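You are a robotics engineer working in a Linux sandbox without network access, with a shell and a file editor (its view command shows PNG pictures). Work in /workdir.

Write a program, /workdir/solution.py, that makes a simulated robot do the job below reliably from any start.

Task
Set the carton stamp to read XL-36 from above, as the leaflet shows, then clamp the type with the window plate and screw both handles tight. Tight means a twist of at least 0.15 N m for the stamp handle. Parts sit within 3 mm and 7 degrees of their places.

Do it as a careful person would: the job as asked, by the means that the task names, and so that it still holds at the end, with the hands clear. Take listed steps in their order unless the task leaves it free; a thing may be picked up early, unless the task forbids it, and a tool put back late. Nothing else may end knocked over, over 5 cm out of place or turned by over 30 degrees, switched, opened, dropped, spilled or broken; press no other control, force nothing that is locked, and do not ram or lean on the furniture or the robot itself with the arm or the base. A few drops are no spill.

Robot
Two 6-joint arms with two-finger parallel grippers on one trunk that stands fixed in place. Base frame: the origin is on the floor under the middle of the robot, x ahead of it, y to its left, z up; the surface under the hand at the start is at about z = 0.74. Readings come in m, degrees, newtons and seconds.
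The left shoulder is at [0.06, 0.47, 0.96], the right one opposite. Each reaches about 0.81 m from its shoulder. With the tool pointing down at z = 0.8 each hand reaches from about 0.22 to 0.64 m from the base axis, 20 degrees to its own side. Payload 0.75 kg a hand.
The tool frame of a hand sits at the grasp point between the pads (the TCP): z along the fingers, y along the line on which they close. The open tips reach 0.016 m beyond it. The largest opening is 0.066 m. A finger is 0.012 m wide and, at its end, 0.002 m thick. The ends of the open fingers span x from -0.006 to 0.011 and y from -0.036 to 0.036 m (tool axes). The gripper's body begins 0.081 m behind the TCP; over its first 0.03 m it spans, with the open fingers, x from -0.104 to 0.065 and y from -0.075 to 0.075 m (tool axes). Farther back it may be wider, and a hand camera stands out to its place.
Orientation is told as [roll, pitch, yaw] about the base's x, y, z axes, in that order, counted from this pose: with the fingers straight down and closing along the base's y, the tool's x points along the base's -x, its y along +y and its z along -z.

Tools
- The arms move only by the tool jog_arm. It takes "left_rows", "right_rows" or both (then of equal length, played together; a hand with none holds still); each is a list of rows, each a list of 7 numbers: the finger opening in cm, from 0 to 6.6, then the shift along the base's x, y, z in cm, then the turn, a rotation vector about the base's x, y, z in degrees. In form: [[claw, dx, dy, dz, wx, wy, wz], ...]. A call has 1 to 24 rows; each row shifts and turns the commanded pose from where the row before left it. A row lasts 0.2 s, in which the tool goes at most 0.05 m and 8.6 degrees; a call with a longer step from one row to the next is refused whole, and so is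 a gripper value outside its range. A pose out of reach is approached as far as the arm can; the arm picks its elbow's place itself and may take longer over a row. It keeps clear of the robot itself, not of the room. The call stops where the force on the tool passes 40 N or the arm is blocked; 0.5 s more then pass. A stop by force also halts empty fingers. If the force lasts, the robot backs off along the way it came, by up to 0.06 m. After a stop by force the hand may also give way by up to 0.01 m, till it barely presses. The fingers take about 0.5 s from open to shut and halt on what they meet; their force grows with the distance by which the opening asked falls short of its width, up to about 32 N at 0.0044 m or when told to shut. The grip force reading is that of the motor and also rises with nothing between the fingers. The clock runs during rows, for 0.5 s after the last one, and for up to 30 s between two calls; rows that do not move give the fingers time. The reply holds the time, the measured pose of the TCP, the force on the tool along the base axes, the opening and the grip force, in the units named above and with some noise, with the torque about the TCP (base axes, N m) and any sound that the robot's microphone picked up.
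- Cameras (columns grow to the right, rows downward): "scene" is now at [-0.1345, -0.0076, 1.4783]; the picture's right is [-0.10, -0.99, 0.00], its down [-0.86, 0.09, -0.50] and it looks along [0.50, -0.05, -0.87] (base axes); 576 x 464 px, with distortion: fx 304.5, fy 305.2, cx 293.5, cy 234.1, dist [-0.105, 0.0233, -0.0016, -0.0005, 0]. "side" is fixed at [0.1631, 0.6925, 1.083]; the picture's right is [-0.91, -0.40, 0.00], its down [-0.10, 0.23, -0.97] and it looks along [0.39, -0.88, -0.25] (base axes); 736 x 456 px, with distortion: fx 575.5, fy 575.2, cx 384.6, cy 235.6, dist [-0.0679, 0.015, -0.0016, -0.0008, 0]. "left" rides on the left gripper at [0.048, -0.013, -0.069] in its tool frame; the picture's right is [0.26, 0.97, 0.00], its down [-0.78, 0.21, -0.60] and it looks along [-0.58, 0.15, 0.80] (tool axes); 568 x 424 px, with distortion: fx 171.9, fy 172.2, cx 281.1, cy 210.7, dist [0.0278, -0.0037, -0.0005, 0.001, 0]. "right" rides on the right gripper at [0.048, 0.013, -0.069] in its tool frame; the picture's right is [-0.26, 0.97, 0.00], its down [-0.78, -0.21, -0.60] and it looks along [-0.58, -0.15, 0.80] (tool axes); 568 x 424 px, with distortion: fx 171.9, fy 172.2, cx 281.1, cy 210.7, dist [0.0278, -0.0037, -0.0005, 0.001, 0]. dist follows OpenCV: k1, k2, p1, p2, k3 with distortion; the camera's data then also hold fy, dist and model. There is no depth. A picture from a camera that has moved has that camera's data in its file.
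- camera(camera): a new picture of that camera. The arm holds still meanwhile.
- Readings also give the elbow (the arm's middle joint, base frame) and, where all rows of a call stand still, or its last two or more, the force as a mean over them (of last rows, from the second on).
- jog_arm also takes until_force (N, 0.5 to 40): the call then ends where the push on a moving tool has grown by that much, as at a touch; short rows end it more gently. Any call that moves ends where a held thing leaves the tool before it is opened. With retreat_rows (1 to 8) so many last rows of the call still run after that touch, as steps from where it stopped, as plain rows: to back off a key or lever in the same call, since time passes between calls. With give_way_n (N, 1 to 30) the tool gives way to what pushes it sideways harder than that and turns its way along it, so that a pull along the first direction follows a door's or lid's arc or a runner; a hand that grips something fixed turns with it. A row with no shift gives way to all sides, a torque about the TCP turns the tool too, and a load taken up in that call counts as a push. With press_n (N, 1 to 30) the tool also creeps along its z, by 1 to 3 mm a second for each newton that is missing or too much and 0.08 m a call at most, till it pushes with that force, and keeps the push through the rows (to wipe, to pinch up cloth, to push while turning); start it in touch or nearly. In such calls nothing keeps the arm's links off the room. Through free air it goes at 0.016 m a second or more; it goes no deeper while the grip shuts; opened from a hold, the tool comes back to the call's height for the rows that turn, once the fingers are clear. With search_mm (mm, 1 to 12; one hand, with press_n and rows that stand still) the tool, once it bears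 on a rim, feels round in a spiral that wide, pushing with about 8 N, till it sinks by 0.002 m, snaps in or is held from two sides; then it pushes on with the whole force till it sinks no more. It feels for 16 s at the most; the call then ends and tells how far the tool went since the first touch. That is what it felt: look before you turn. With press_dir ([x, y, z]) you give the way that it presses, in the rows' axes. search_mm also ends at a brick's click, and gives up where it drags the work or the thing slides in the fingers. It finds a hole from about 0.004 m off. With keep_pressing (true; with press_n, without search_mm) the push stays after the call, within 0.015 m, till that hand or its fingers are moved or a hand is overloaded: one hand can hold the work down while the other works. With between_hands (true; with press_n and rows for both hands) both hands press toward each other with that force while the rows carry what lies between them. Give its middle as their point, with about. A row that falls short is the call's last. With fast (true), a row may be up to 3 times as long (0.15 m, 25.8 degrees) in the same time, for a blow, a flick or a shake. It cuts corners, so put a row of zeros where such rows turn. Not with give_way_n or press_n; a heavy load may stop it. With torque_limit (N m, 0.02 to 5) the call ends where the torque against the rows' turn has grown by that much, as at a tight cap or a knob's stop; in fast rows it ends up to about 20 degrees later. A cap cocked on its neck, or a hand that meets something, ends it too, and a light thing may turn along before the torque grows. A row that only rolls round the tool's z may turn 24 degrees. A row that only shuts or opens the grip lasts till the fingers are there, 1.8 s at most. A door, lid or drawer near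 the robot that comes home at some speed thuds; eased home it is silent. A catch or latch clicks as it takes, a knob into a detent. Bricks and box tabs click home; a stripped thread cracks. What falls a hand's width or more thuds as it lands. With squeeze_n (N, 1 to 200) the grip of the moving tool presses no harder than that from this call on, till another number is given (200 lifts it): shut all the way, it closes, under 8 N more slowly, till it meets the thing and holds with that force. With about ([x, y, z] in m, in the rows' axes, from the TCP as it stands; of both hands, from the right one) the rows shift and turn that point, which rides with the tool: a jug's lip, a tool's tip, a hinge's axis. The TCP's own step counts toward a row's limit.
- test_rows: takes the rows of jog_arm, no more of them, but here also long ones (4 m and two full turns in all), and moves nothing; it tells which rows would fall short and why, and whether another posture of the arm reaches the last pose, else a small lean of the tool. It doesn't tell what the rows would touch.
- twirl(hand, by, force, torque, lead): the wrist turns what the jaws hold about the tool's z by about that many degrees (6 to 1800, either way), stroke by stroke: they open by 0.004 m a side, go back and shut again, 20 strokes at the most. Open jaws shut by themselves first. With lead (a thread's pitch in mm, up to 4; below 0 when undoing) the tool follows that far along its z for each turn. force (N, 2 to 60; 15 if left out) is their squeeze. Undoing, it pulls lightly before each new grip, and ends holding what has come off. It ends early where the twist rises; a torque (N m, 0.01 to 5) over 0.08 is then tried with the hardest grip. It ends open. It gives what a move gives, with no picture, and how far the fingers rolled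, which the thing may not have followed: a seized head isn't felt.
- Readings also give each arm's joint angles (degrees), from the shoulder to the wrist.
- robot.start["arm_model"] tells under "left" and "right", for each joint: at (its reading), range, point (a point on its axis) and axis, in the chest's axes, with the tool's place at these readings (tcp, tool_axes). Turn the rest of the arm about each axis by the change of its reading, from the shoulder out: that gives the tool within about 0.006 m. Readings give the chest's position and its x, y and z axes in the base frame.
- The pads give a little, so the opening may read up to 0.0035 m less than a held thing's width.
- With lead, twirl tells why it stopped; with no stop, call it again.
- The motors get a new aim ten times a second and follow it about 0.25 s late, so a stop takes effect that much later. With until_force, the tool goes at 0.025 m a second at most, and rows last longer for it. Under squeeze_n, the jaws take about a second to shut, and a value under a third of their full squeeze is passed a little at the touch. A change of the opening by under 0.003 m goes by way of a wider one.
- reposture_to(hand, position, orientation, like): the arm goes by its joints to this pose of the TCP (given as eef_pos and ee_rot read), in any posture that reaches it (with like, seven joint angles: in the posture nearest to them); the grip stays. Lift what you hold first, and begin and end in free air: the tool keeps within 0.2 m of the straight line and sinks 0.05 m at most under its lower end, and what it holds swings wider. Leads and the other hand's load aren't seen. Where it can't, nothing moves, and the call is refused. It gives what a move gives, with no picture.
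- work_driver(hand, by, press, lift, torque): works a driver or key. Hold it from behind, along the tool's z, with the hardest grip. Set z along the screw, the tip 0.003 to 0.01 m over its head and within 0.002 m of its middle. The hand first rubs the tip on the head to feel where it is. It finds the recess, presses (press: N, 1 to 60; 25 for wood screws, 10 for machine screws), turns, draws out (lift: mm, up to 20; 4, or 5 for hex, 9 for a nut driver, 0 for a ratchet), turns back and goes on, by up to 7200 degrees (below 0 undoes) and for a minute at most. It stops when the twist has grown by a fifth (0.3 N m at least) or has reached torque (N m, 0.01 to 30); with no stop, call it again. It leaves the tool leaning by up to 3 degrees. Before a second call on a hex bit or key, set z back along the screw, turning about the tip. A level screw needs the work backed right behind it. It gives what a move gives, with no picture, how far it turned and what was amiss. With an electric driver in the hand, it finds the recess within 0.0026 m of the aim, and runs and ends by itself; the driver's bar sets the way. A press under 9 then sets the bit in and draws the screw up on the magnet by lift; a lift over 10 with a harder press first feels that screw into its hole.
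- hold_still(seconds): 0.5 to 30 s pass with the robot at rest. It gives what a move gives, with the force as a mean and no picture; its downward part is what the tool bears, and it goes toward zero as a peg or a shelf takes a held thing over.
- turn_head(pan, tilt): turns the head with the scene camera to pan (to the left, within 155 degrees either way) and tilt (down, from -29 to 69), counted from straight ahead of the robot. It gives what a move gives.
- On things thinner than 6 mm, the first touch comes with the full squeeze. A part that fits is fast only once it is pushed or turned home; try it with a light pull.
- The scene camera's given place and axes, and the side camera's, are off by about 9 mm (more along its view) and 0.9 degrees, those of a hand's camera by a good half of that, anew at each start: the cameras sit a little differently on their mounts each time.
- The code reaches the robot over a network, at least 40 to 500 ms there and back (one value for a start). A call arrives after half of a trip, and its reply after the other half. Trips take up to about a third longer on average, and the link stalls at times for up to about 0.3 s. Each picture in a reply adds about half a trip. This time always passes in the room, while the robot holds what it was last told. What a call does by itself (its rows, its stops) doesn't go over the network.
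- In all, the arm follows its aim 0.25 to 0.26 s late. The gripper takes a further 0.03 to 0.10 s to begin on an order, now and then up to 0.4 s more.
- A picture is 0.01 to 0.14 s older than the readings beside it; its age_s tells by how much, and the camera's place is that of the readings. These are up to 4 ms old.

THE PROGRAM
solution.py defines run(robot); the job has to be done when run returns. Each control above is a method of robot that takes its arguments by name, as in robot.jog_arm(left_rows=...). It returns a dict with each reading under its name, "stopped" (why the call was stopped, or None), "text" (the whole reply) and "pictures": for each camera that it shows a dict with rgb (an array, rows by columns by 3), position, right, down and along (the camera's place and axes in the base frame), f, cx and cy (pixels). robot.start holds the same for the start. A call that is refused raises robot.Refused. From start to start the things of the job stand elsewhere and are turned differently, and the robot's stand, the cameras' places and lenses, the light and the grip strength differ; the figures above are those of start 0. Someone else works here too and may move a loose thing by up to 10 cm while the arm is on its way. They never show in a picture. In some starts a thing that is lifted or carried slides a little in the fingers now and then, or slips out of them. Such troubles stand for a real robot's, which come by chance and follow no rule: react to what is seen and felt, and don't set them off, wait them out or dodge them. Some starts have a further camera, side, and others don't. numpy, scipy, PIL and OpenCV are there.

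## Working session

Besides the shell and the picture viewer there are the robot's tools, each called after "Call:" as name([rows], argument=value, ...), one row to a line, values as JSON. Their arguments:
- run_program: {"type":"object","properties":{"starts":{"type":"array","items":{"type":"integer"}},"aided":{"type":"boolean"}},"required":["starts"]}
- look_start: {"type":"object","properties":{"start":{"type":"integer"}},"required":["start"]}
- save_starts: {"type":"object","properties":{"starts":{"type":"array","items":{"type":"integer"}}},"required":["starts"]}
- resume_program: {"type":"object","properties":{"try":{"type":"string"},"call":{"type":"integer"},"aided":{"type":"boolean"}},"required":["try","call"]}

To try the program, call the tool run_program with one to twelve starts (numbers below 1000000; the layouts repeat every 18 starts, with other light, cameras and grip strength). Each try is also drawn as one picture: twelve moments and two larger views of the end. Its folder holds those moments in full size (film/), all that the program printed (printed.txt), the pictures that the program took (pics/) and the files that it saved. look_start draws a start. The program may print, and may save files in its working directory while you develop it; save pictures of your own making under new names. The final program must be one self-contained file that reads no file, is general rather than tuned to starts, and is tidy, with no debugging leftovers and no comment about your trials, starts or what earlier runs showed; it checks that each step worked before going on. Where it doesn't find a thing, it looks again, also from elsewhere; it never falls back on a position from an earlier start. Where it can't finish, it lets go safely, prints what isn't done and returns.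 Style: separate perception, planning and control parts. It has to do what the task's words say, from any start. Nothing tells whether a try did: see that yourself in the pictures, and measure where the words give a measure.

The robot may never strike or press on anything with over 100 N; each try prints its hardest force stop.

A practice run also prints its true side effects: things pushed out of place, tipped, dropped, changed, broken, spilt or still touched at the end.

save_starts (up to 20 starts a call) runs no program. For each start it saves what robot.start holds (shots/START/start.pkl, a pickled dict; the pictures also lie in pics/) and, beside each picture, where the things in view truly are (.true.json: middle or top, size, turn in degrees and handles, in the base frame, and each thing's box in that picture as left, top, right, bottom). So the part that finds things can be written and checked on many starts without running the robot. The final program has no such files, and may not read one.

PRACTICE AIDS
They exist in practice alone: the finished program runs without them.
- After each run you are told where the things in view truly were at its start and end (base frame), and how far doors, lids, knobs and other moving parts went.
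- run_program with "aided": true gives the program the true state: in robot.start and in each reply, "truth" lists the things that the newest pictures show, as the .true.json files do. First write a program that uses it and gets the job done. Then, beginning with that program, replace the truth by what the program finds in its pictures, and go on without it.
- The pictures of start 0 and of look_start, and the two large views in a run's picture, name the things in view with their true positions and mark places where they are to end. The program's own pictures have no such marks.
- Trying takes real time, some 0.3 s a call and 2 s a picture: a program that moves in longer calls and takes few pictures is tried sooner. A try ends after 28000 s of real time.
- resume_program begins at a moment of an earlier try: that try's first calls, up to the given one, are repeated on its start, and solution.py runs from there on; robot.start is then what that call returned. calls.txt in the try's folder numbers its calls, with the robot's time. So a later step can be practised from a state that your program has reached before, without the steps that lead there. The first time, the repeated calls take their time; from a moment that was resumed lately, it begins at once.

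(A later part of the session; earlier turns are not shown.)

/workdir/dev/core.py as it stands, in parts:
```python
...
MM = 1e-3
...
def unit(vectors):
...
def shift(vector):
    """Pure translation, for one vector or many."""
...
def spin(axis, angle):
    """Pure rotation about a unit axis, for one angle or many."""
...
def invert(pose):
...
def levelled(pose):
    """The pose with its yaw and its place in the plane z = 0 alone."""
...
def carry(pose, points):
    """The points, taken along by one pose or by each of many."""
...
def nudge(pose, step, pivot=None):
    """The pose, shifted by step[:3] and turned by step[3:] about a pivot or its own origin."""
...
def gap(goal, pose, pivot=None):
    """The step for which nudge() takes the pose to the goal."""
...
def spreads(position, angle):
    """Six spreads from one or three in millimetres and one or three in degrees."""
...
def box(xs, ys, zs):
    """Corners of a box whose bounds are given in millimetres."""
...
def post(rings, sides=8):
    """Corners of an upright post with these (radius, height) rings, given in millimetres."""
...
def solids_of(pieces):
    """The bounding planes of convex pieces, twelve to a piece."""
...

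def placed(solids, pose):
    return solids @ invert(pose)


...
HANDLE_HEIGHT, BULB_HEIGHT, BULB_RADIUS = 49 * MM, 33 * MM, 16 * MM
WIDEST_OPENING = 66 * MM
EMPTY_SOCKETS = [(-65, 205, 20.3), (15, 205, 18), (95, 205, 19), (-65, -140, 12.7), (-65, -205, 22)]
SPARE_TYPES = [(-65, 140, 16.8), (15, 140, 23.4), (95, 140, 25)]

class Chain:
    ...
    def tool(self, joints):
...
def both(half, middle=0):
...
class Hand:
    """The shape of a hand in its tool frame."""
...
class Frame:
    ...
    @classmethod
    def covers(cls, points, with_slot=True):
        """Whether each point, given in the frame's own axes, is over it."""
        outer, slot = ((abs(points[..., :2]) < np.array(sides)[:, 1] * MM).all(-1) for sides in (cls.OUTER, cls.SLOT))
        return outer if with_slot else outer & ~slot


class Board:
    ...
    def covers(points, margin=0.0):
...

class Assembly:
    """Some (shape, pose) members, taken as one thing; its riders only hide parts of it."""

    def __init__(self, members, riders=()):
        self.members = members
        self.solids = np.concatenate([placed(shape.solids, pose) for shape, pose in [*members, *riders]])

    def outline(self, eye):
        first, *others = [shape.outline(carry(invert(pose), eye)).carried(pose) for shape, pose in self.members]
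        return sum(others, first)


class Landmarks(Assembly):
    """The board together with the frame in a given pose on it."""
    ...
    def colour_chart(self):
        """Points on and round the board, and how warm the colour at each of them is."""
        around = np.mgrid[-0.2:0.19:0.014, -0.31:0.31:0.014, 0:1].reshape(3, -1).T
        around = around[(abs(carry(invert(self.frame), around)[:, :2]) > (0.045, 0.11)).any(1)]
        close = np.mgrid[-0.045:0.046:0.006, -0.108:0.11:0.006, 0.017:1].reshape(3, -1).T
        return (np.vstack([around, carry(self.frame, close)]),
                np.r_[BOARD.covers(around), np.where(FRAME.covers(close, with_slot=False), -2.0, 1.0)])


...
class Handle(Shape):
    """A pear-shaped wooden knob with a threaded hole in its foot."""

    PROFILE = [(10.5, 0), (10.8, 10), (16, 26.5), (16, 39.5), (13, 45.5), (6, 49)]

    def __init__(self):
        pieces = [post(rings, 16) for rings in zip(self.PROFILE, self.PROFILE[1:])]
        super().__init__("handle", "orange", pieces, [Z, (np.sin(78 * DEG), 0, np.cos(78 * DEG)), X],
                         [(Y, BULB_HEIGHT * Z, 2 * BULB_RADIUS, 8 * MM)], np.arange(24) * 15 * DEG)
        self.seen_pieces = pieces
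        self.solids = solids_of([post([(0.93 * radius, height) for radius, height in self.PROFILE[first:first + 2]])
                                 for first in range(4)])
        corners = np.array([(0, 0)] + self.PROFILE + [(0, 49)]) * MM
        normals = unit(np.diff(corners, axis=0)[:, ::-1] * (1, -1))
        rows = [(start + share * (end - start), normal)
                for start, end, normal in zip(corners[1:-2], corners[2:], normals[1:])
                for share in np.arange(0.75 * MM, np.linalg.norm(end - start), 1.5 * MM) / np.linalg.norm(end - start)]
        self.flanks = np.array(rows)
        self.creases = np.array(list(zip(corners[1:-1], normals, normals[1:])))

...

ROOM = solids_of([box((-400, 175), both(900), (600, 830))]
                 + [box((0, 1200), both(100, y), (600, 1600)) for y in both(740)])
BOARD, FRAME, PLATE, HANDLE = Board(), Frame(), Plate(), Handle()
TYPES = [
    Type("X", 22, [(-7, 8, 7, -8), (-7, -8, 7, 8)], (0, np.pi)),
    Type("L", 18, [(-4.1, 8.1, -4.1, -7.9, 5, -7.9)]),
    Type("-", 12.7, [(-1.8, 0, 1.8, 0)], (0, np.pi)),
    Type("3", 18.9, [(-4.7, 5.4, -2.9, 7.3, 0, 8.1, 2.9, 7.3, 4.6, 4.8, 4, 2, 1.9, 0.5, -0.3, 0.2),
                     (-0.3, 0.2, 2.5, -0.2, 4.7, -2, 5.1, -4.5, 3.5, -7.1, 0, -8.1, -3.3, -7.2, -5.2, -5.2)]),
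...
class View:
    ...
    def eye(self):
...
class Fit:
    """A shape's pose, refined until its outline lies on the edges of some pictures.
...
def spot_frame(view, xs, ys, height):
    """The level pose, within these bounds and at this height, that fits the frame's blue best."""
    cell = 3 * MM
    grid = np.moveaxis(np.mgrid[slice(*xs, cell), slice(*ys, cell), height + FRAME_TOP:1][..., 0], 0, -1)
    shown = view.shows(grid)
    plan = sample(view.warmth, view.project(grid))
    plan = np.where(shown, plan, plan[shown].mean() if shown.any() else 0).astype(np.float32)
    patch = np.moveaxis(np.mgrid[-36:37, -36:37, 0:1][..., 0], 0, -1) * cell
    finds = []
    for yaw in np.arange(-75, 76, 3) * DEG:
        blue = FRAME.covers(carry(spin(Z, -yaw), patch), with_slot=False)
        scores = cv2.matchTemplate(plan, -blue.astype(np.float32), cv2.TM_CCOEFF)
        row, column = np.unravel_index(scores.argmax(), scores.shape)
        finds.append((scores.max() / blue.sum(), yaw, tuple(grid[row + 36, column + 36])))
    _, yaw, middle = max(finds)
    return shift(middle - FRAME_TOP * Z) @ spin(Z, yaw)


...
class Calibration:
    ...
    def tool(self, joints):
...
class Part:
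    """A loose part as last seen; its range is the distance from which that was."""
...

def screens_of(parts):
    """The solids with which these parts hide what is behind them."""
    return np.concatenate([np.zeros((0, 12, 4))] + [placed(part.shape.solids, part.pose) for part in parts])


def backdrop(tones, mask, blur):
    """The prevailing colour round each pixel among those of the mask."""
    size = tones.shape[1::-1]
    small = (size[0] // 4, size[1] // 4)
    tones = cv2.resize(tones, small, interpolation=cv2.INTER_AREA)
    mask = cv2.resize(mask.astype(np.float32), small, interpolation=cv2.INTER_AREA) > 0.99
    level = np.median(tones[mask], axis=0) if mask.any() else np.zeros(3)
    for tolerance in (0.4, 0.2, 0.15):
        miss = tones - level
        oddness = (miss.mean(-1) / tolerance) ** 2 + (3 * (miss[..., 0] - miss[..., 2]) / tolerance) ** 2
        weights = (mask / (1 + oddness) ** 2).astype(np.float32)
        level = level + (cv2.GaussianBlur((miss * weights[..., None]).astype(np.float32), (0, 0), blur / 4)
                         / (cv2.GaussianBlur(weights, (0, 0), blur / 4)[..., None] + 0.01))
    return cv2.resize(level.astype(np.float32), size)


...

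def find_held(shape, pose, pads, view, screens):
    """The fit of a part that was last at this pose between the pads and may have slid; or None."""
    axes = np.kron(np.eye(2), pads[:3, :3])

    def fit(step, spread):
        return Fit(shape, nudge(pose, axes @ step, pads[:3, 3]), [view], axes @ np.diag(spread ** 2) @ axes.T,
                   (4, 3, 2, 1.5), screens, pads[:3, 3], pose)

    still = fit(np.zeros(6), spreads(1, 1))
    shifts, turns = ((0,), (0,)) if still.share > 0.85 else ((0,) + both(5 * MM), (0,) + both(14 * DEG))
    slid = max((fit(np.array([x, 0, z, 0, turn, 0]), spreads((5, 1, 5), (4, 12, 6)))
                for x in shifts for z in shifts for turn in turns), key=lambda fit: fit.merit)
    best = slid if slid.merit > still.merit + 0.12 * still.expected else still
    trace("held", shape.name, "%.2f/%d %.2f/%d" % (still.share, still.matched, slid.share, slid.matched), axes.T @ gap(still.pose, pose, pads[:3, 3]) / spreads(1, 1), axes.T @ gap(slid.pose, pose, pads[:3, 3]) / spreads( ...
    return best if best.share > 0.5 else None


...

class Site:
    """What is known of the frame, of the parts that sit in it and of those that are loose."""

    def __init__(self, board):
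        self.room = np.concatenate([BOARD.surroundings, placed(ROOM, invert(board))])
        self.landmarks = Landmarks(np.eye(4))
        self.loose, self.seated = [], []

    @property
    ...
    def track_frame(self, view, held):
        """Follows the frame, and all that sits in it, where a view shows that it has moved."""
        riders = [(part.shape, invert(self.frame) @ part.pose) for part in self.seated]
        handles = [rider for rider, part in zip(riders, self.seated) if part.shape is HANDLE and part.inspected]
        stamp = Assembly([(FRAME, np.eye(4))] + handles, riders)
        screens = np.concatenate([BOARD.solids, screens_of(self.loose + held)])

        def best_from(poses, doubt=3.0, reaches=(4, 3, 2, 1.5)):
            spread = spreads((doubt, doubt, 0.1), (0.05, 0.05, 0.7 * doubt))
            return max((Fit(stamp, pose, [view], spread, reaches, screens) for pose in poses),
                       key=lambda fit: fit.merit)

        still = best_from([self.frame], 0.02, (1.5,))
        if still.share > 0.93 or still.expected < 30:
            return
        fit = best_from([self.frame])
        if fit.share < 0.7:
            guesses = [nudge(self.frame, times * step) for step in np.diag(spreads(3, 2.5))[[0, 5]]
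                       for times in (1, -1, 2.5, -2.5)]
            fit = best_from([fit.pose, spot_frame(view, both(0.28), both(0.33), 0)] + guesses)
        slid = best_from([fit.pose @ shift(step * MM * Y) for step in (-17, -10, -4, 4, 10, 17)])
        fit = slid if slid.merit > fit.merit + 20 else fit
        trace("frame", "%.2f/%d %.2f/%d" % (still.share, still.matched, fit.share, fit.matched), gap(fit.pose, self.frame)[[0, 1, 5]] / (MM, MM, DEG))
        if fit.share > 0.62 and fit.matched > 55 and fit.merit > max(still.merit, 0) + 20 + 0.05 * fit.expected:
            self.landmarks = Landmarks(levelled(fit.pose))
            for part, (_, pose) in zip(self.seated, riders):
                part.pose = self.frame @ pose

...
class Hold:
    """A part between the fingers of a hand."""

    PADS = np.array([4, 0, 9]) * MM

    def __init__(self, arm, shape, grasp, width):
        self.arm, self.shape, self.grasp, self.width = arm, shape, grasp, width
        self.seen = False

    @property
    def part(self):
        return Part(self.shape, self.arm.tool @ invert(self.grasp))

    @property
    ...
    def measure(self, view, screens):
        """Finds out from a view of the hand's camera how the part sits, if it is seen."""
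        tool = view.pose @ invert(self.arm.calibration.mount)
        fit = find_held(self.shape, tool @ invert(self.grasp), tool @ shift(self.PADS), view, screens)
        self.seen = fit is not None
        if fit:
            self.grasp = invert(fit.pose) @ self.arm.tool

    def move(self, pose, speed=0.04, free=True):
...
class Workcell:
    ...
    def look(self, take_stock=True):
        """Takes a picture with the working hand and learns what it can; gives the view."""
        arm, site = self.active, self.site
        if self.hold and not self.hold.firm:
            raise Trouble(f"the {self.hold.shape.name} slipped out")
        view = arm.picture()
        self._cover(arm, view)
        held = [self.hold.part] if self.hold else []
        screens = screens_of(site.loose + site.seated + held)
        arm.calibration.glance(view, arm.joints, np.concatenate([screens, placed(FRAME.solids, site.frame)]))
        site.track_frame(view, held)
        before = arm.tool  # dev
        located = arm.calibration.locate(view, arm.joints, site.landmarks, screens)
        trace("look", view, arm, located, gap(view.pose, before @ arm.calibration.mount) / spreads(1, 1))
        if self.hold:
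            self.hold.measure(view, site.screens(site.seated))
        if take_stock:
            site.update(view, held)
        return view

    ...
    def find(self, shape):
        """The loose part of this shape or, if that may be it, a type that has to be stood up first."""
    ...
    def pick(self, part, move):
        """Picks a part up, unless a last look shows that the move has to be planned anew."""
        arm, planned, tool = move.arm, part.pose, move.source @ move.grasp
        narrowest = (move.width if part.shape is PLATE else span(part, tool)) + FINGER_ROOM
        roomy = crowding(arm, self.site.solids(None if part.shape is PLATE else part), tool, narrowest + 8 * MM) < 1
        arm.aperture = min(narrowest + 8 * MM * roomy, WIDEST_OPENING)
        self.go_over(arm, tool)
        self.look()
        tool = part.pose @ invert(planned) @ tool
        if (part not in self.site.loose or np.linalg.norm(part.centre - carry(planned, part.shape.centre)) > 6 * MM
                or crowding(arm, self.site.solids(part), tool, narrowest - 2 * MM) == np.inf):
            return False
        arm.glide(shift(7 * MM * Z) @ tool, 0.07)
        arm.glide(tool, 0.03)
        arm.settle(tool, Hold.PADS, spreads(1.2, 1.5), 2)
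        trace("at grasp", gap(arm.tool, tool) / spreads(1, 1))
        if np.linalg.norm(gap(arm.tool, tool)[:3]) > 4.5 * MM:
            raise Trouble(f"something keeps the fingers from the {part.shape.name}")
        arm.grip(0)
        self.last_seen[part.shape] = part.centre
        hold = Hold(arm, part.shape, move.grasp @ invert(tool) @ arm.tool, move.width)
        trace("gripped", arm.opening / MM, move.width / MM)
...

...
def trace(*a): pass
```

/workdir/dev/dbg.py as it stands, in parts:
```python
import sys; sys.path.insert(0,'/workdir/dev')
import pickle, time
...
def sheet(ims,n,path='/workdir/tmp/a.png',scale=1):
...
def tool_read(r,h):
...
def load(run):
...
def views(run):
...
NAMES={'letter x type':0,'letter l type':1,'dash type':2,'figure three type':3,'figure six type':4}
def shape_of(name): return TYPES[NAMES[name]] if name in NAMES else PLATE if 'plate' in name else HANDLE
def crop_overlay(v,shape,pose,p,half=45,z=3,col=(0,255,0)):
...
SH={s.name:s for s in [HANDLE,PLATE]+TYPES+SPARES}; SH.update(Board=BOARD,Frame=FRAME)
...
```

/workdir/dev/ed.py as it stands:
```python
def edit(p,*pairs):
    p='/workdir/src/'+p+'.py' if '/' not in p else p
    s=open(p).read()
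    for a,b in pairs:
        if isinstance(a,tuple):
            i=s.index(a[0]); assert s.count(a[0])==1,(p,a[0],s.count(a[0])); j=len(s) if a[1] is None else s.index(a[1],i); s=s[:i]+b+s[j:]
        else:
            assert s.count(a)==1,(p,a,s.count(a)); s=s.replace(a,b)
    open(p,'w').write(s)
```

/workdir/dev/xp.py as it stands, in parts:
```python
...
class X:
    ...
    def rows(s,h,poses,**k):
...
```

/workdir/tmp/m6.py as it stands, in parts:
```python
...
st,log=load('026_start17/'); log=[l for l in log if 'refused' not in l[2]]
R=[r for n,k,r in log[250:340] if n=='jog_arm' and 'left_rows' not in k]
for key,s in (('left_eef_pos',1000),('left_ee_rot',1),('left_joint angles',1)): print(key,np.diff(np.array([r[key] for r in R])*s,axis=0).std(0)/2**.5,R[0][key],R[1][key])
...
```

View /workdir/tmp/a.png

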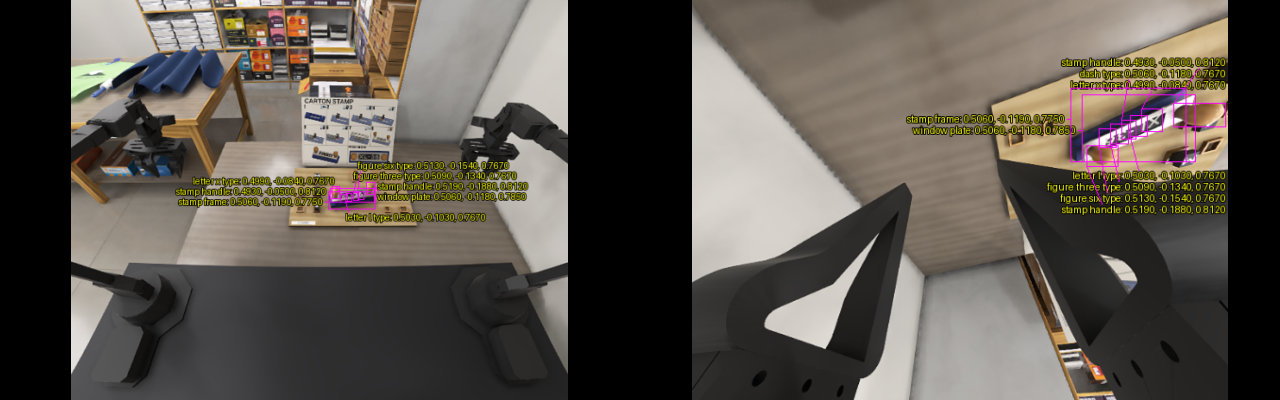

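```bash
cd /workdir; cat > tmp/b1.py <<'E'
import sys,glob,re,collections; sys.path.insert(0,'/workdir/dev')
from dbg import *
np.set_printoptions(precision=0)
skin={h:Hand(1 if h=='right' else -1).skin(.044) for h in('left','right')}; rows=[]; texts=collections.Counter()
for d in sorted(glob.glob('/workdir/runs/02[5-9]_*')):
    run=d.split('/')[-1]; st,log=load(run+'/')
    for i,(n,k,r) in enumerate(log):
        if 'refused' in r: texts['REF '+re.sub(r'[-\d.]+','#',r['refused'])[:100]]+=1; continue
        if n!='jog_arm': continue
        h='left' if 'left_rows' in k else 'right'; T=tool_read(r,h); P=carry(T,skin[h])
        dist=np.linalg.norm(np.c_[np.maximum(P[:,0]-.175,0),np.maximum(P[:,2]-.83,0)],axis=1); t=r['text']
        head=t[:t.find('time')] if 'time' in t else t
        for l in t.splitlines():
            if ':' not in l[:24] or 'reach' in l or 'body' in l: texts[re.sub(r'[-\d.]+','#',l)[:150]]+=1
        if dist.min()<.05 or 'body' in t: rows.append((round(dist.min()*1000),run[2:],i,'BODY' if 'body' in t else '',T[:3,3]*1000,skin[h][dist.argmin()]*1000,(T[:3,3]-.2*T[:3,2])*1000))
for r in sorted(rows,key=lambda r:r[0])[:26]: print(*r)
for t,c in texts.most_common(8): print(c,t)
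E
python tmp/b1.py
```

```text
0 5_start2 285 BODY [ 219. -322.  787.] [-23. -50. -42.] [ 220. -321.  987.]
0 6_start5 380 BODY [275. -16. 802.] [ 68.   8. -79.] [163. -26. 967.]
0 6_start5 381 BODY [276. -17. 801.] [ 68.   8. -79.] [164. -27. 967.]
0 6_start5 382  [276. -13. 803.] [ 68.  27. -79.] [164. -27. 969.]
0 6_start5 383  [277. -14. 803.] [ 68.  27. -79.] [164. -26. 968.]
0 6_start5 384  [276. -14. 802.] [ 68.  27. -79.] [164. -26. 968.]
2 5_start2 288 BODY [ 212. -340.  811.] [-15. -40. -21.] [ 207. -333. 1011.]
6 6_start5 389  [294. -38. 777.] [  68.  -27. -100.] [181. -35. 942.]
6 6_start5 392  [294. -35. 768.] [  68.  -27. -100.] [179. -34. 932.]
6 6_start5 393  [294. -35. 768.] [  68.  -27. -100.] [179. -34. 932.]
8 6_start5 390  [296. -37. 768.] [  68.  -27. -100.] [182. -34. 933.]
8 6_start5 391  [297. -35. 768.] [  68.  -27. -100.] [181. -33. 932.]
11 6_start1 46  [325.   3. 774.] [-115.   24.  -95.] [263.   0. 964.]
11 6_start1 47  [325.   4. 774.] [-115.   24.  -95.] [263.   0. 964.]
12 6_start1 45  [326.   4. 775.] [-115.   24.  -95.] [264.   1. 965.]
14 5_start2 240  [ 295. -221.  780.] [-115.   24.  -95.] [ 257. -191.  974.]
14 6_start1 44  [327.   4. 782.] [-115.   24.  -95.] [265.   1. 972.]
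15 5_start2 241  [ 295. -221.  780.] [-115.   24.  -95.] [ 258. -191.  974.]
18 6_start8 103  [328. 136. 774.] [-115.  -24. -137.] [258.  67. 948.]
18 6_start8 104  [328. 138. 775.] [-115.  -24. -137.] [258.  67. 948.]
18 6_start8 105  [328. 139. 774.] [-115.  -24. -137.] [257.  67. 947.]
20 6_start5 373  [259. -28. 846.] [ 68.   1. -68.] [123. -30. 993.]
21 6_start8 200  [328.  54. 779.] [-115.  -24.  -95.] [278.  53. 973.]
22 6_start1 176  [232. -87. 842.] [ 68.  27. -68.] [105. -82. 997.]
22 6_start8 102  [327. 139. 784.] [-115.  -24. -130.] [257.  67. 957.]
22 6_start8 201  [330.  55. 778.] [-115.  -24.  -95.] [279.  53. 971.]
2565 right joints allow a turn about the tool's z of: [#, #]
988 left joints allow a turn about the tool's z of: [#, #]
8 stopped in row # (right hand): the torque grew by the amount asked; the commanded pose is now the measured one
5 right hand out of reach, approached as far as the arm can: row # (row #: joint # at its end (# is at the shoulder); short by # m and # degrees)
4 right hand out of reach, approached as far as the arm can: row # (row #: the arm would meet the robot's body; short by # m and # degrees)
2 stopped in row # (left hand): the torque grew by the amount asked; the commanded pose is now the measured one
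2 stopped in row # (right hand): the force on the tool passed its limit at # N (the readings are from after the stop); the commanded pose is now the mea
```

```bash
cd /workdir; cat tmp/f4.py; cat tmp/f2.py | head -30; cat dev/rec.py
```

```text
import sys; sys.path.insert(0,'/workdir/dev')
from dbg import *
np.set_printoptions(precision=1)
for run,y0,n0 in (('025_start0',-.02,376),('025_start2',-.12,384)):
    st,V=views(run); G=None
    for v in V:
        d=v.d
        if d['n']<n0 or d['n']>n0+150: continue
        if G is None: G=d['frame']
        s=Site(shift([.52,-.12,.751])); s.landmarks=Landmarks(G)
        s.seated=[Part(SH[n],G@invert(d['frame'])@p) for n,p in d['seated']]
        for p in s.seated: p.inspected=True
        T=[]; core.trace=lambda *a:T.append(a)
        s.track_frame(v,[]); G=s.frame
        t=[t for t in v.truth if t['name']=='stamp frame']
        tr=np.r_[(np.array(t[0]['centre'][:2])-(.52,y0))/MM,t[0]['yaw']+90] if t else None
        print(d['n'],T[0][1] if T else '',gap(G,np.eye(4))[[0,1,5]]/(MM,MM,DEG),tr)
import sys; sys.path.insert(0,'/workdir/dev')
from dbg import *
SH={s.name:s for s in [HANDLE,PLATE]+TYPES+SPARES}
for run,sel in (('018',range(31)),('019',range(3,28))):
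  st,V=views(run)
  for i in sel:
    v=V[i]; d=v.d; out=[]
    for G in (np.eye(4),shift([.001,0,0]),shift([0,.009,0]),shift([.004,-.003,0])@spin(Z,3*DEG),shift([.02,.03,0])@spin(Z,11*DEG)):
        s=Site(shift([.52,-.12,.751])); s.landmarks=Landmarks(G)
        s.seated=[Part(SH[n],G@(p if n!='plate' or i!=15 else shift([.0007,.0008,0])@p)) for n,p in d['seated']]; s.loose=[Part(SH[n],p) for n,p,_ in d['loose']]
        for p in s.seated: p.inspected=True
        T=[]; core.trace=lambda *a:T.append(a); t=time.time()
        s.track_frame(v,[Part(SH[d['held'][0]],d['held'][1])] if d['held'] else [])
        e=gap(s.frame,np.eye(4))[[0,1,5]]/(MM,MM,DEG)
        out.append('-' if np.allclose(s.frame,G) else 'ok' if abs(e).max()<.4 else '%.1f,%.1f,%.1f'%tuple(e))
    if set(out)!={'-'}: print(run,i,(d['held'] or '-')[0][0],*out,end=' | ')
import pickle as _pickle, time as _time
class Recorder:
    def __init__(s,robot):
        s._r=robot; s.start=robot.start; s.Refused=robot.Refused; s.f=open('log.pkl','wb'); _pickle.dump(robot.start,s.f); s.n=0; s.truth={}; s.last=robot.start; s._t(robot.start)
    def _t(s,r):
        if r.get('truth'): s.truth=r['truth']
    def __getattr__(s,name):
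        def call(**k):
            try: r=getattr(s._r,name)(**k)
            except s._r.Refused as e:
                _pickle.dump((name,k,{'refused':str(e)}),s.f); s.f.flush(); raise
            s.n+=1; _pickle.dump((name,k,r),s.f); s.f.flush(); s._t(r)
            if 'time' in r: s.last=r
            return r
        return call
```

```bash
cd /workdir; for r in 3 7 8 17; do echo "== $r"; awk '/turning the right handle snug/,0' runs/026_start$r/trace.txt | awk '$3=="step"{printf "\n%s %s: ",$6,$8} $3=="turn"{printf "%s ",$8} $3=="look"{printf "[%s] ",$5}'; echo; awk '/running the left/,/turning the right handle snug/' runs/026_start$r/trace.txt | awk '$3=="step"{printf "\n run %s: ",$6} $3=="turn"{printf "%s ",$8}'; echo; done
```

```text
== 3

right snug: [r] -0.04 -0.07 0.01 -0.03 -0.05 -0.01 -0.01 0.04 -0.04 0.00 0.09 0.07 0.04 0.08 0.18 
left snug: [r] -0.25 -0.19 -0.16 -0.14 -0.12 -0.10 0.05 0.07 0.03 0.02 [r] -0.06 -0.07 -0.03 -0.01 0.03 0.08 0.00 0.19 0.40 
left tight: [r] 0.22 0.51 
right tight: [r] 0.29 0.14 0.47 

 run left: -0.15 -0.16 -0.13 -0.13 -0.19 0.08 -0.09 -0.15 -0.10 0.02 -0.12 -0.07 -0.04 -0.03 -0.14 -0.16 -0.04 -0.09 -0.06 -0.07 -0.10 0.02 
 run right: 0.04 0.03 0.02 0.04 0.00 0.05 0.00 
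 run right: 
== 7

right snug: [r] -0.04 0.00 -0.09 0.01 0.03 0.03 -0.03 0.05 0.03 -0.01 0.06 0.03 0.03 0.05 0.07 0.12 0.17 
left snug: [l] 0.02 -0.00 0.05 -0.15 -0.15 -0.04 -0.05 0.01 [l] 0.00 -0.04 -0.00 0.01 -0.04 0.15 0.19 
left tight: [l] 0.10 0.18 0.18 0.15 0.14 0.19 0.05 -0.06 -0.09 0.13 0.31 0.19 0.17 
right tight: [r] 0.17 0.25 0.31 

 run left: -0.15 -0.05 -0.10 -0.14 -0.13 0.01 0.01 -0.08 -0.11 -0.10 -0.17 -0.13 -0.03 0.16 -0.12 -0.13 -0.07 -0.13 -0.06 -0.01 -0.07 -0.04 
 run right: 0.02 -0.04 -0.06 0.02 -0.01 0.02 -0.08 -0.04 -0.01 0.00 
 run right: 
== 8

right snug: [r] 0.01 -0.09 -0.07 -0.01 -0.05 -0.05 -0.06 -0.03 -0.09 -0.05 -0.03 0.06 [r] -0.01 -0.01 0.05 0.13 0.26 
left snug: [l] -0.04 -0.15 -0.21 -0.31 -0.17 -0.16 -0.03 -0.08 0.03 0.02 [l] -0.06 0.04 0.12 -0.06 0.22 0.27 
left tight: [l] 0.12 0.51 
right tight: [r] 0.17 0.51 

 run left: -0.12 -0.10 -0.16 -0.12 -0.04 -0.08 -0.04 -0.10 -0.18 0.03 -0.12 -0.13 -0.16 -0.19 -0.22 
 run right: -0.04 -0.06 -0.07 -0.06 -0.07 -0.13 -0.07 -0.09 -0.02 -0.09 -0.02 -0.03 -0.19 
 run right: 
== 17

right snug: [r] -0.04 -0.00 0.01 -0.04 -0.01 0.02 0.00 -0.02 0.00 0.02 -0.04 0.03 0.03 0.08 0.08 0.14 
left snug: [r] -0.24 -0.09 -0.10 -0.18 -0.09 0.01 -0.04 [r] -0.11 -0.06 -0.18 -0.19 -0.07 0.08 0.09 [r] 0.07 0.05 0.24 
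left tight: [r] [l] -0.06 0.05 0.10 0.12 0.16 0.18 0.18 0.31 0.25 
right tight: [r] 0.19 0.19 0.46 

 run left: 0.01 0.25 -0.03 -0.14 0.12 0.06 -0.01 -0.02 -0.14 -0.15 -0.12 -0.07 -0.13 -0.08 -0.15 -0.15 -0.10 -0.13 -0.10 -0.23 -0.12 -0.09 0.03 
 run right: -0.02 0.03 -0.03 -0.01 -0.04 -0.03 -0.06 -0.05 -0.10 0.01 0.00 -0.02 0.04 -0.05 -0.02 -0.04 -0.02 -0.02 0.01 
 run right: 
```

```bash
cd /workdir; cat > tmp/t1.py <<'E'
import sys,glob; sys.path.insert(0,'/workdir/dev')
from dbg import *
run=sys.argv[1]; st,log=load(run+'/'); log=[l for l in log if 'refused' not in l[2]]
L=[l.split() for l in open(f'/workdir/runs/{run}/trace.txt')]; on=False
for l in L:
    if len(l)<3: continue
    if l[2]=='step':
        on=on or 'snug' in l
        if on: print('\n',l[5],l[7],end=': ')
    if on and l[2] in('turn','look'):
        r=log[int(l[0])-1][2]; T=r.get('truth') or []
        H=sorted([t for t in T if t['name']=='stamp handle'],key=lambda t:-t['centre'][1]); F=[t for t in T if t['name']=='stamp frame']
        if l[2]=='turn': print(l[7],end=' ')
        elif F: print('[',*['%.0f'%((t['yaw']-F[0]['yaw'])%360) for t in H],'F%.0f'%(F[0]['yaw']+90),']',end=' ')
T=log[-1][2].get('truth'); print([(t['name'][:9],t['yaw']) for t in T if 'stamp' in t['name']])
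E
for r in 7 3 17; do python tmp/t1.py 026_start$r; done; tail -5 runs/026_start7/printed.txt | cut -c1-200
```

```text
 right snug: [ 39 265 F-1 ] -0.04 0.00 -0.09 0.01 0.03 0.03 -0.03 0.05 0.03 -0.01 0.06 0.03 0.03 0.05 0.07 0.12 0.17 
 left snug: [ 38 29 F-1 ] 0.02 -0.00 0.05 -0.15 -0.15 -0.04 -0.05 0.01 [ 289 29 F-1 ] 0.00 -0.04 -0.00 0.01 -0.04 0.15 0.19 
 left tight: [ 200 30 F-1 ] 0.10 0.18 0.18 0.15 0.14 0.19 0.05 -0.06 -0.09 0.13 0.31 0.19 0.17 
 right tight: [ 167 30 F-1 ] 0.17 0.25 0.31 [('stamp han', 76.0), ('stamp han', -62.0)]

 right snug: [ 245 148 F4 ] -0.04 -0.07 0.01 -0.03 -0.05 -0.01 -0.01 0.04 -0.04 0.00 0.09 0.07 0.04 0.08 0.18 
 left snug: [ 245 300 F4 ] -0.25 -0.19 -0.16 -0.14 -0.12 -0.10 0.05 0.07 0.03 0.02 [ 106 299 F4 ] -0.06 -0.07 -0.03 -0.01 0.03 0.08 0.00 0.19 0.40 
 left tight: [ 5 299 F4 ] 0.22 0.51 
 right tight: [ 5 299 F4 ] 0.29 0.14 0.47 [('stamp han', -81.0), ('stamp han', -147.0)]

 right snug: [ 199 71 F-7 ] -0.04 -0.00 0.01 -0.04 -0.01 0.02 0.00 -0.02 0.00 0.02 -0.04 0.03 0.03 0.08 0.08 0.14 
 left snug: [ 199 212 F-7 ] -0.24 -0.09 -0.10 -0.18 -0.09 0.01 -0.04 [ 108 212 F-6 ] -0.11 -0.06 -0.18 -0.19 -0.07 0.08 0.09 [ 22 212 F-6 ] 0.07 0.05 0.24 
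 left tight: [ 346 212 F-6 ] [ 346 212 F-6 ] -0.06 0.05 0.10 0.12 0.16 0.18 0.18 0.31 0.25 
 right tight: [ 310 212 F-6 ] 0.19 0.19 0.46 [('stamp han', 115.0), ('stamp han', -147.0)]
calls 545 sim 1147.8 real 1132 mishaps []
```

```bash
cd /workdir; cp -r src tmp/src_026; cat > tmp/e.py <<'E'
import sys; sys.path.insert(0,'/workdir/dev')
from ed import edit
edit('a_base',('''def placed(solids, pose):
    return solids @ invert(pose)''','''def placed(solids, pose, margin=0.0):
    """The solids in a pose, grown by a margin."""
    return solids @ invert(pose) - (0, 0, 0, margin)'''))
edit('b_models',
('''WIDEST_OPENING = 66 * MM
''','''WIDEST_OPENING = 66 * MM
HALO = 2.5 * MM
'''),
('''    """Some (shape, pose) members, taken as one thing; its riders only hide parts of it."""

    def __init__(self, members, riders=()):
        self.members = members
        self.solids = np.concatenate([placed(shape.solids, pose) for shape, pose in [*members, *riders]])
''','''    """Some (shape, pose) members, taken as one thing; its riders only hide parts of it."""

    def __init__(self, members, riders=()):
        self.members = members
        self.solids = np.concatenate([placed(shape.solids, pose) for shape, pose in members]
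                                     + [placed(shape.solids, pose, HALO) for shape, pose in riders])
'''),
('''    def covers(cls, points, with_slot=True):
        """Whether each point, given in the frame's own axes, is over it."""
        outer, slot = ((abs(points[..., :2]) < np.array(sides)[:, 1] * MM).all(-1) for sides in (cls.OUTER, cls.SLOT))
        return outer if with_slot else outer & ~slot
''','''    def covers(cls, points):
        """Whether each point, given in the frame's own axes, is over its blue top."""
        outer, slot = ((abs(points[..., :2]) < np.array(sides)[:, 1] * MM).all(-1)
                       for sides in (cls.OUTER, cls.SLOT))
        return outer & ~slot
'''),
('FRAME.covers(close, with_slot=False)','FRAME.covers(close)'),
('PROFILE = [(10.5, 0), (10.8, 10), (16, 26.5), (16, 39.5), (13, 45.5), (6, 49)]','PROFILE = [(10.45, 0), (10.35, 5), (10.8, 10), (12.35, 16), (16, 26.5), (16, 39.5), (12.8, 45.5), (6, 49)]\n    CORE = [(9.6, 0), (10, 11), (14.9, 26.5), (14.9, 39.5), (12, 45.5)]'),
('''        self.solids = solids_of([post([(0.93 * radius, height) for radius, height in self.PROFILE[first:first + 2]])
                                 for first in range(4)])
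''','''        self.solids = solids_of([post(rings) for rings in zip(self.CORE, self.CORE[1:])])
'''),
('ROOM = solids_of([box((-400, 175), both(900), (600, 830))]','ROOM = solids_of([box((-400, 192), both(900), (600, 847))]'),
)
edit('c_vision',('FRAME.covers(carry(spin(Z, -yaw), patch), with_slot=False)','FRAME.covers(carry(spin(Z, -yaw), patch))'))
edit('d_parts',
(('def screens_of(parts):','def backdrop'),'''def screens_of(parts, margin=0.0):
    """The solids with which these parts hide what is behind them."""
    return np.concatenate([np.zeros((0, 12, 4))]
                          + [placed(part.shape.solids, part.pose, margin) for part in parts])


'''),
(('def find_held(','class Site'),'''def find_held(shape, last, seat, pads, view, screens):
    """The fit of a part between the pads, or None, and whether it has slid from its seat there."""
    axes = np.kron(np.eye(2), pads[:3, :3])

    def best_of(poses, spread):
        return max((Fit(shape, pose, [view], axes @ np.diag(spread ** 2) @ axes.T, (4, 3, 2, 1.5), screens,
                        pads[:3, 3], seat) for pose in poses), key=lambda fit: fit.merit)

    def moved(xs, zs, turns):
        return [nudge(seat, axes @ (spreads(1, 1) * (x, 0, z, 0, turn, 0)), pads[:3, 3])
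                for x, z, turn in itertools.product(xs, zs, turns)]

    best = still = best_of([last], spreads((1, 0.6, 1), (0.8, 1.3, 0.8)))
    for poses, spread, lead in ((moved([0], range(0, 25, 4), [0]), spreads((1, 0.6, 15), (0.8, 1.3, 0.8)), 0.12),
                                (moved((-5, 0, 5), (-2, 4, 10), (-14, 0, 14)), spreads((5, 1, 8), (4, 12, 6)), 0.25)):
        if best.share < 0.85:
            fit = best_of(poses, spread)
            best = fit if fit.merit > best.merit + lead * max(best.expected, 50) else best
    trace("held", shape.name, "%.2f/%d %.2f/%d" % (still.share, still.matched, best.share, best.matched), axes.T @ gap(best.pose, seat, pads[:3, 3]) / spreads(1, 1), best is not still)
    return best if best.share > 0.5 else None, best is not still


def find_seated(part, view, screens):
    """The fit of a part that was put at its pose in the stamp; or None."""
    fits = [Fit(part.shape, shift(step * Y) @ part.pose, [view], spreads((1, 3, 1), 1.2), (4, 3, 2, 1.5),
                screens, part.centre, part.pose) for step in (0,) + both(3 * MM)]
    best = max(fits, key=lambda fit: fit.merit)
    trace("seated", part.shape.name, "%.2f/%d" % (best.share, best.matched), gap(best.pose, part.pose, part.centre) / spreads(1, 1))
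    return best if best.share > 0.55 and best.matched > 12 else None


'''),
('''        riders = [(part.shape, invert(self.frame) @ part.pose) for part in self.seated]
        handles = [rider for rider, part in zip(riders, self.seated) if part.shape is HANDLE and part.inspected]
        stamp = Assembly([(FRAME, np.eye(4))] + handles, riders)
        screens = np.concatenate([BOARD.solids, screens_of(self.loose + held)])
''','''        riders = {part: (part.shape, invert(self.frame) @ part.pose) for part in self.seated}
        handles = [part for part in riders if part.shape is HANDLE and part.inspected]
        stamp = Assembly([(FRAME, np.eye(4))] + [riders[part] for part in handles],
                         [riders[part] for part in riders if part not in handles])
        screens = np.concatenate([BOARD.solids, screens_of(self.loose + held, HALO)])
'''),
('''        if fit.share > 0.62 and fit.matched > 55 and fit.merit > max(still.merit, 0) + 20 + 0.05 * fit.expected:
            self.landmarks = Landmarks(levelled(fit.pose))
            for part, (_, pose) in zip(self.seated, riders):
''','''        slight = (abs(gap(fit.pose, self.frame)) < spreads(3, 2)).all()
        sound = (fit.share > 0.62 and fit.matched > 55) or (slight and fit.share > 0.88)
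        if sound and fit.merit > max(still.merit, 0) + (12 if slight else 20) + 0.05 * fit.expected:
            self.landmarks = Landmarks(levelled(fit.pose))
            for part, (_, pose) in riders.items():
'''),
('if still.share > 0.93 or still.expected < 30:','if still.share > 0.93 or still.expected < 22:'),
)
edit('g_control',
('''    """A part between the fingers of a hand."""
''','''    """A part between the fingers of a hand.

    Its seat is the grasp as the fingers set it when they shut, or as its last slip left it.
    """
'''),
('''        self.arm, self.shape, self.grasp, self.width = arm, shape, grasp, width
        self.seen = False
''','''        self.arm, self.shape, self.width = arm, shape, width
        across = gap(invert(grasp) @ shut, np.eye(4), self.PADS) * (1, 0, 1, 0, 1, 0)
        self.grasp = self.seat = grasp @ nudge(np.eye(4), across, self.PADS)
        self.seen = False
'''),
('def __init__(self, arm, shape, grasp, width):','def __init__(self, arm, shape, grasp, shut, width):\n        """The fingers were meant to shut in the one grasp and did so in the other; they centre the part."""'),
('''        fit = find_held(self.shape, tool @ invert(self.grasp), tool @ shift(self.PADS), view, screens)
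        self.seen = fit is not None
        if fit:
            self.grasp = invert(fit.pose) @ self.arm.tool
''','''        fit, slid = find_held(self.shape, self.part.pose, tool @ invert(self.seat), tool @ shift(self.PADS),
                              view, screens)
        self.seen = fit is not None
        if fit:
            self.grasp = invert(fit.pose) @ self.arm.tool
            self.seat = invert(fit.pose) @ tool if slid else self.seat
'''))
edit('h_workcell',
('Hold(arm, part.shape, move.grasp @ invert(tool) @ arm.tool, move.width)','Hold(arm, part.shape, move.grasp, move.grasp @ invert(tool) @ arm.tool, move.width)'),
('screens = screens_of(site.loose + site.seated + held)','screens = screens_of(site.loose + site.seated + held, HALO)'),
)
E
python tmp/e.py && python build.py && cat > tmp/h2.py <<'E'
import sys,glob; sys.path.insert(0,'/workdir/dev')
from dbg import *
np.set_printoptions(precision=1)
E={}
for run in sys.argv[1:]:
  for d in sorted(glob.glob(f'/workdir/runs/{run}*')):
    r=d.split('/')[-1]; st,V=views(r+'/'); y0=[t for t in st['truth'] if t['name']=='stamp board'][0]['centre'][1]; O=np.array([.52,y0,.751]); out=[]; seat=None
    for i,v in enumerate(V):
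        if not v.d['held']: seat=None; continue
        n,p=v.d['held']; s=SH[n]; tool=v.pose@invert(v.d['mount'])
        if seat is None:
            g=invert(v.d['tool'])@p
            if s is not PLATE: g=shift(-carry(g,s.centre)*Y)@g
            seat=last=g
        T=[]; core.trace=lambda *a:T.append(a)
        scr=np.concatenate([Landmarks(v.d['frame']).solids,screens_of([Part(SH[a],q) for a,q in v.d['seated']])])
        fit,slid=find_held(s,tool@last,tool@seat,tool@shift(Hold.PADS),v,scr)
        if fit is None: out.append(f'{i}{n[0]}none'); continue
        last=invert(tool)@fit.pose; seat=last if slid else seat
        c=carry(fit.pose,s.centre)+O
        TT=[t for t in v.truth if shape_of(t['name']) is s and (t['name'] in NAMES or 'plate' in t['name'] or 'handle' in t['name'])]
        if not TT: continue
        t=min(TT,key=lambda t:np.linalg.norm(t['centre']-c)); e=tool[:3,:3].T@(c-t['centre'])/MM
        if t['tilt']<10: E.setdefault(s.colour,[]).append(np.r_[e,fit.share])
        if (np.linalg.norm(e)>2.2 and t['tilt']<10) or slid: out.append(f"{i}{n[0]}{e}{'S '+T[0][2] if slid else ''}")
    print(r,*out)
for k,e in E.items(): e=np.array(e); print(k,len(e),e.mean(0).round(2).tolist(),e.std(0).round(2).tolist())
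E
python tmp/h2.py 025 026
```

```text
025_start0
025_start2 53h[-1.1  0.8 -0.9]S 0.57/20 0.83/24
026_start1 4X[-0.3 -0.2  2.5]S 0.30/24 0.87/84
026_start17 436none 70h[-0.7 -0.3  0.6]S 0.72/43 0.82/51
026_start3
026_start5 11-[-1.5 -0.6  2.9]S 0.75/36 0.96/47 363[ 1.6  0.4 -0. ]S 0.73/67 0.83/76 60h[-2.2 -0.4  7.7]S 0.71/37 0.80/42 61h[-1.5 -0.8  7.1] 62h[-1.9 -0.7  7.6] 63h[-2.1 -0.3  7.5] 64h[-2.1 -0.7  7.1] 65h[-2.2 -0.6  7.4] 66h[-1.9 -0.1  7.2] 67h[-2.  -0.5  7.3] 79h[-0.2  0.3  0.6]S 0.74/41 0.80/46 97h[-1.   0.5  2.5]
026_start7
026_start8 5L[-0.3  0.5  0. ]S 0.70/43 0.93/55 13X[-1.1  0.9  1.8] 22L[ 1.2 -0.5 -2.1] 313[-1.1 -1.2  4. ]S 0.36/22 0.68/42 446[-0.6  0.  -0.2]S 0.84/79 0.95/89 66h[-0.   0.5  0.5]S 0.72/38 0.86/47
dark 137 [-0.32, -0.09, 0.26, 0.93] [0.52, 0.39, 0.76, 0.07]
grey 25 [-0.17, 0.19, -0.27, 0.95] [0.39, 0.3, 0.35, 0.03]
orange 70 [-0.4, 0.16, 0.86, 0.84] [0.71, 0.44, 2.42, 0.1]
```

```bash
cd /workdir; cat > tmp/h3.py <<'E'
import sys,glob; sys.path.insert(0,'/workdir/dev')
from dbg import *
ims=[]
for run,idx in (('026_start5',(60,11,97)),('026_start8',(31,22)),('026_start17',(43,))):
    st,V=views(run+'/')
    for i in idx:
        v=V[i]; n,p=v.d['held']; s=SH[n]; c=carry(p,s.centre)
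        ims.append(crop_overlay(v,s,p,c,half=60,z=3)); cv2.putText(ims[-1],f'{run[9:]} {i}',(4,16),0,.6,(0,255,255),2)
sheet(ims,3)
E
python tmp/h3.py
```

```text
(no output)
```

View /workdir/tmp/a.png

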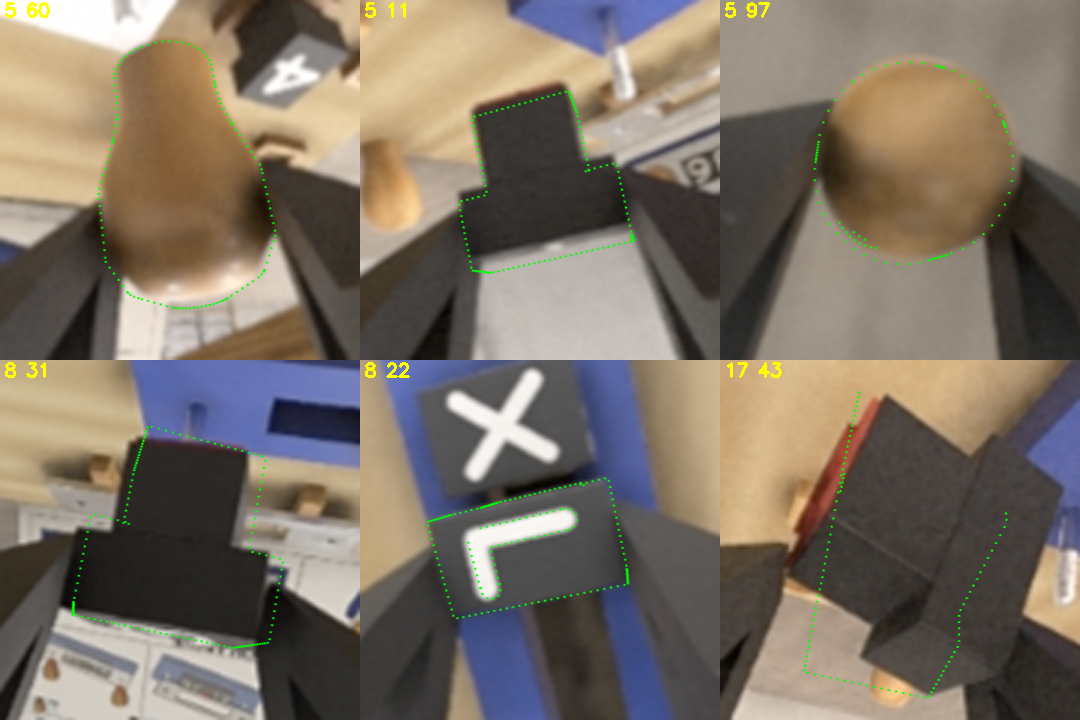

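```bash
cd /workdir; awk '/setting the type 6/,/laying the window/' runs/026_start17/trace.txt | grep -v " frame \| look " | cut -c1-175 | head -24; cat > tmp/h4.py <<'E'
import sys,glob; sys.path.insert(0,'/workdir/dev')
from dbg import *
st,V=views('026_start17/')
for i in range(40,46): print(i,V[i].d['n'],[(t['centre'],t['yaw'],t['tilt']) for t in V[i].truth if 'six' in t['name']])
ims=[]
for i in (41,42,44):
    v=V[i]; P=[(n,p) for n,p,_ in v.d['loose'] if n=='6' or carry(p,TYPES[4].centre)[0]>.15]
    for n,p in P[:1]: ims.append(crop_overlay(v,SH[n],p,carry(p,SH[n].centre),half=50,z=3))
sheet(ims,3)
E
python tmp/h4.py
```

```text
 149   323 step setting the type 6
 168   357 move 6 left False [198.5 273.3   3.5] False [-72.3  -0.3   8.5]
 174   372 at grasp [ 0.6 -0.9  2.2  0.  -0.2 -0.1]
 175   373 gripped 32.8 20.3
 178   380 held 6 0.12/8 0.41/23 [ 0.5 -0.2  0.3  0.1  0.  -0.2] [-3.9  0.4 -3.2 -2.6 -0.7  0.2] True
 180   388 set down [-0.1 -1.4  0.4 -0.3 -0.1 -0.2]
 185   400 move 6 right False [-70.  -15.2  14.4] False [-70. -15.   0.]
 189   411 at grasp [ 0.   1.1 -0.6  0.2  0.   0.2]
 190   412 gripped 19.5 20.3
 193   419 held 6 0.50/25 0.72/35 [ 0.4  0.5 -0.5 -0.5  0.3 -0.1] [-0.6  1.3  0.1 -1.3 -1.4 -0. ] True
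 195   426 set down [ 1.8  0.1  0.8  0.4 -0.  -0.5]
 199   434 move 6 right True [-67.6 -17.1  15.9] True [ -0.  -35.2   0. ]
 203   442 at grasp [-0.9 -0.4 -0.3 -0.   0.   0.1]
 204   444 gripped 30.9 32.0
 208   455 held 6 0.96/101 0.96/101 [-0.   0.1  0.7 -0.3  0.6 -0.3] [-0.1  0.1  0.8 -0.4  0.7 -0.3] False
 210   458 held 6 0.95/100 0.95/100 [ 0.3  0.1 -0.1 -0.1  0.1 -0.1] [ 0.3  0.1 -0.1 -0.2  0.1 -0.2] False
 215   466 aligned [ 0.5  0.5  1.6  0.8  0.5 -0.1]
 216   469 lowered [ 0.5 -0.9 -5.9 -0.1 -0.  -0. ]
 217   469 held 6 0.89/81 0.90/81 [ 0.1  0.1 -0.  -0.   0.2  0. ] [ 0.1  0.1 -0.1 -0.   0.4  0.1] False
 217   469 foot -6.8
 219   473 slid [ 1.  -0.3 -0.4 -0.   0.1  0.3]
 222   477 seated 6 0.99/74 [  0.8 -35.6  -0.3] [ 0.1 -1.6  0.2]
 222   477 step laying the window plate
40 166 [([0.718, 0.203, 0.754], 129.0, 68)]
41 168 [([0.718, 0.203, 0.754], 129.0, 68)]
42 170 [([0.718, 0.203, 0.754], 129.0, 68)]
43 178 [([0.452, -0.084, 0.831], 85.0, 77)]
44 185 [([0.45, -0.085, 0.765], 86.0, 68)]
45 187 [([0.45, -0.085, 0.765], 86.0, 68)]
```

View /workdir/tmp/a.png

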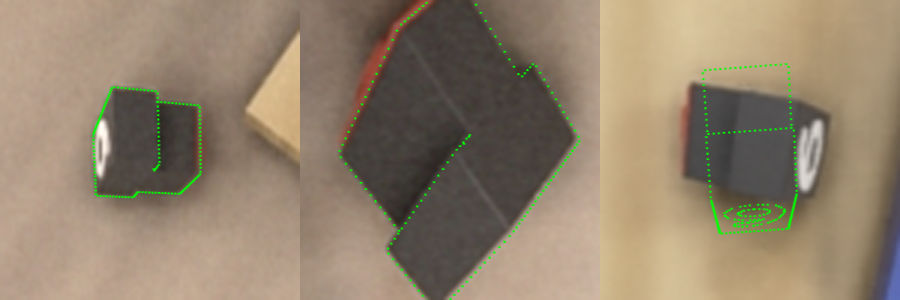

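```bash
cd /workdir; cat > tmp/e.py <<'E'
import sys; sys.path.insert(0,'/workdir/dev')
from ed import edit
edit('b_models',
('''class Assembly:
''','''class Unglared:
    """A shape without the top of its outline when seen at a glancing angle, at which glare may hide it."""

    def __init__(self, shape):
        self.shape, self.solids, self.top = shape, shape.solids, shape.corners[:, 2].max()

    def outline(self, eye):
        outline = self.shape.outline(eye)
        glancing = -0.1 < unit(eye - self.top * Z)[2] < 0.5
        return outline[outline.points[:, 2] < 0.9 * self.top] if glancing else outline


class Assembly:
'''))
edit('d_parts',
('''        return max((Fit(shape, pose, [view], axes @ np.diag(spread ** 2) @ axes.T, (4, 3, 2, 1.5), screens,
                        pads[:3, 3], seat) for pose in poses), key=lambda fit: fit.merit)
''','''        doubt = axes @ np.diag(spread ** 2) @ axes.T
        return max((Fit(Unglared(shape), pose, [view], doubt, (4, 3, 2, 1.5), screens, pads[:3, 3], seat)
                    for pose in poses), key=lambda fit: fit.merit)
'''),
('0.8)), 0.12),','0.8)), 0.2),'),
('(4, 12, 6)), 0.25)):\n        if best.share < 0.85:','(4, 12, 6)), 0.3)):\n        if best.share < 0.8:'),
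('Fit(part.shape, shift(step * Y) @ part.pose, [view], spreads((1, 3, 1), 1.2), (4, 3, 2, 1.5),\n                screens,','Fit(Unglared(part.shape), shift(step * Y) @ part.pose, [view], spreads((1, 3, 1), 1.2),\n                (4, 3, 2, 1.5), screens,'),
('''        riders = {part: (part.shape, invert(self.frame) @ part.pose) for part in self.seated}''','''        riders = {part: (Unglared(part.shape), invert(self.frame) @ part.pose) for part in self.seated}'''))
E
python tmp/e.py && python build.py && python tmp/h2.py 025 026
```

```text
025_start0
025_start2 53h[-1.1  0.8 -0.9]S 0.57/20 0.83/24
026_start1 4X[-0.3 -0.2  2.5]S 0.30/24 0.87/84
026_start17 436none
026_start3 203[ 1.2 -1.  21.9]S 0.44/22 0.61/30
026_start5 11-[-1.4 -0.5  2. ]S 0.72/25 0.98/33 363[ 0.6  0.7 -0.6]S 0.73/67 0.91/82 60h[-1.6  0.1  3.5]S 0.72/27 0.88/32 61h[-0.9 -0.4  3.9] 62h[-1.3 -0.2  4. ] 63h[-1.5  0.2  3.4] 64h[-1.5 -0.2  3.3] 65h[-1.5 -0.2  3.7] 66h[-1.2  0.3  3.3] 67h[-1.4 -0.1  3.6] 97h[-1.   0.5  2.5]
026_start7 59h[-1.3 -0.6  5.6]S 0.72/32 0.91/40
026_start8 5L[-0.4  0.6  0.9]S 0.64/28 0.95/39 13X[-1.1  0.9  1.8] 22L[ 1.2 -0.5 -2.1] 313[-0.2 -1.1 -0.1]S 0.27/12 0.68/30
dark 137 [-0.32, -0.08, 0.35, 0.93] [0.48, 0.38, 1.98, 0.07]
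grey 25 [-0.17, 0.19, -0.27, 0.95] [0.39, 0.3, 0.35, 0.03]
orange 70 [-0.35, 0.21, 0.63, 0.86] [0.57, 0.38, 1.38, 0.1]
```

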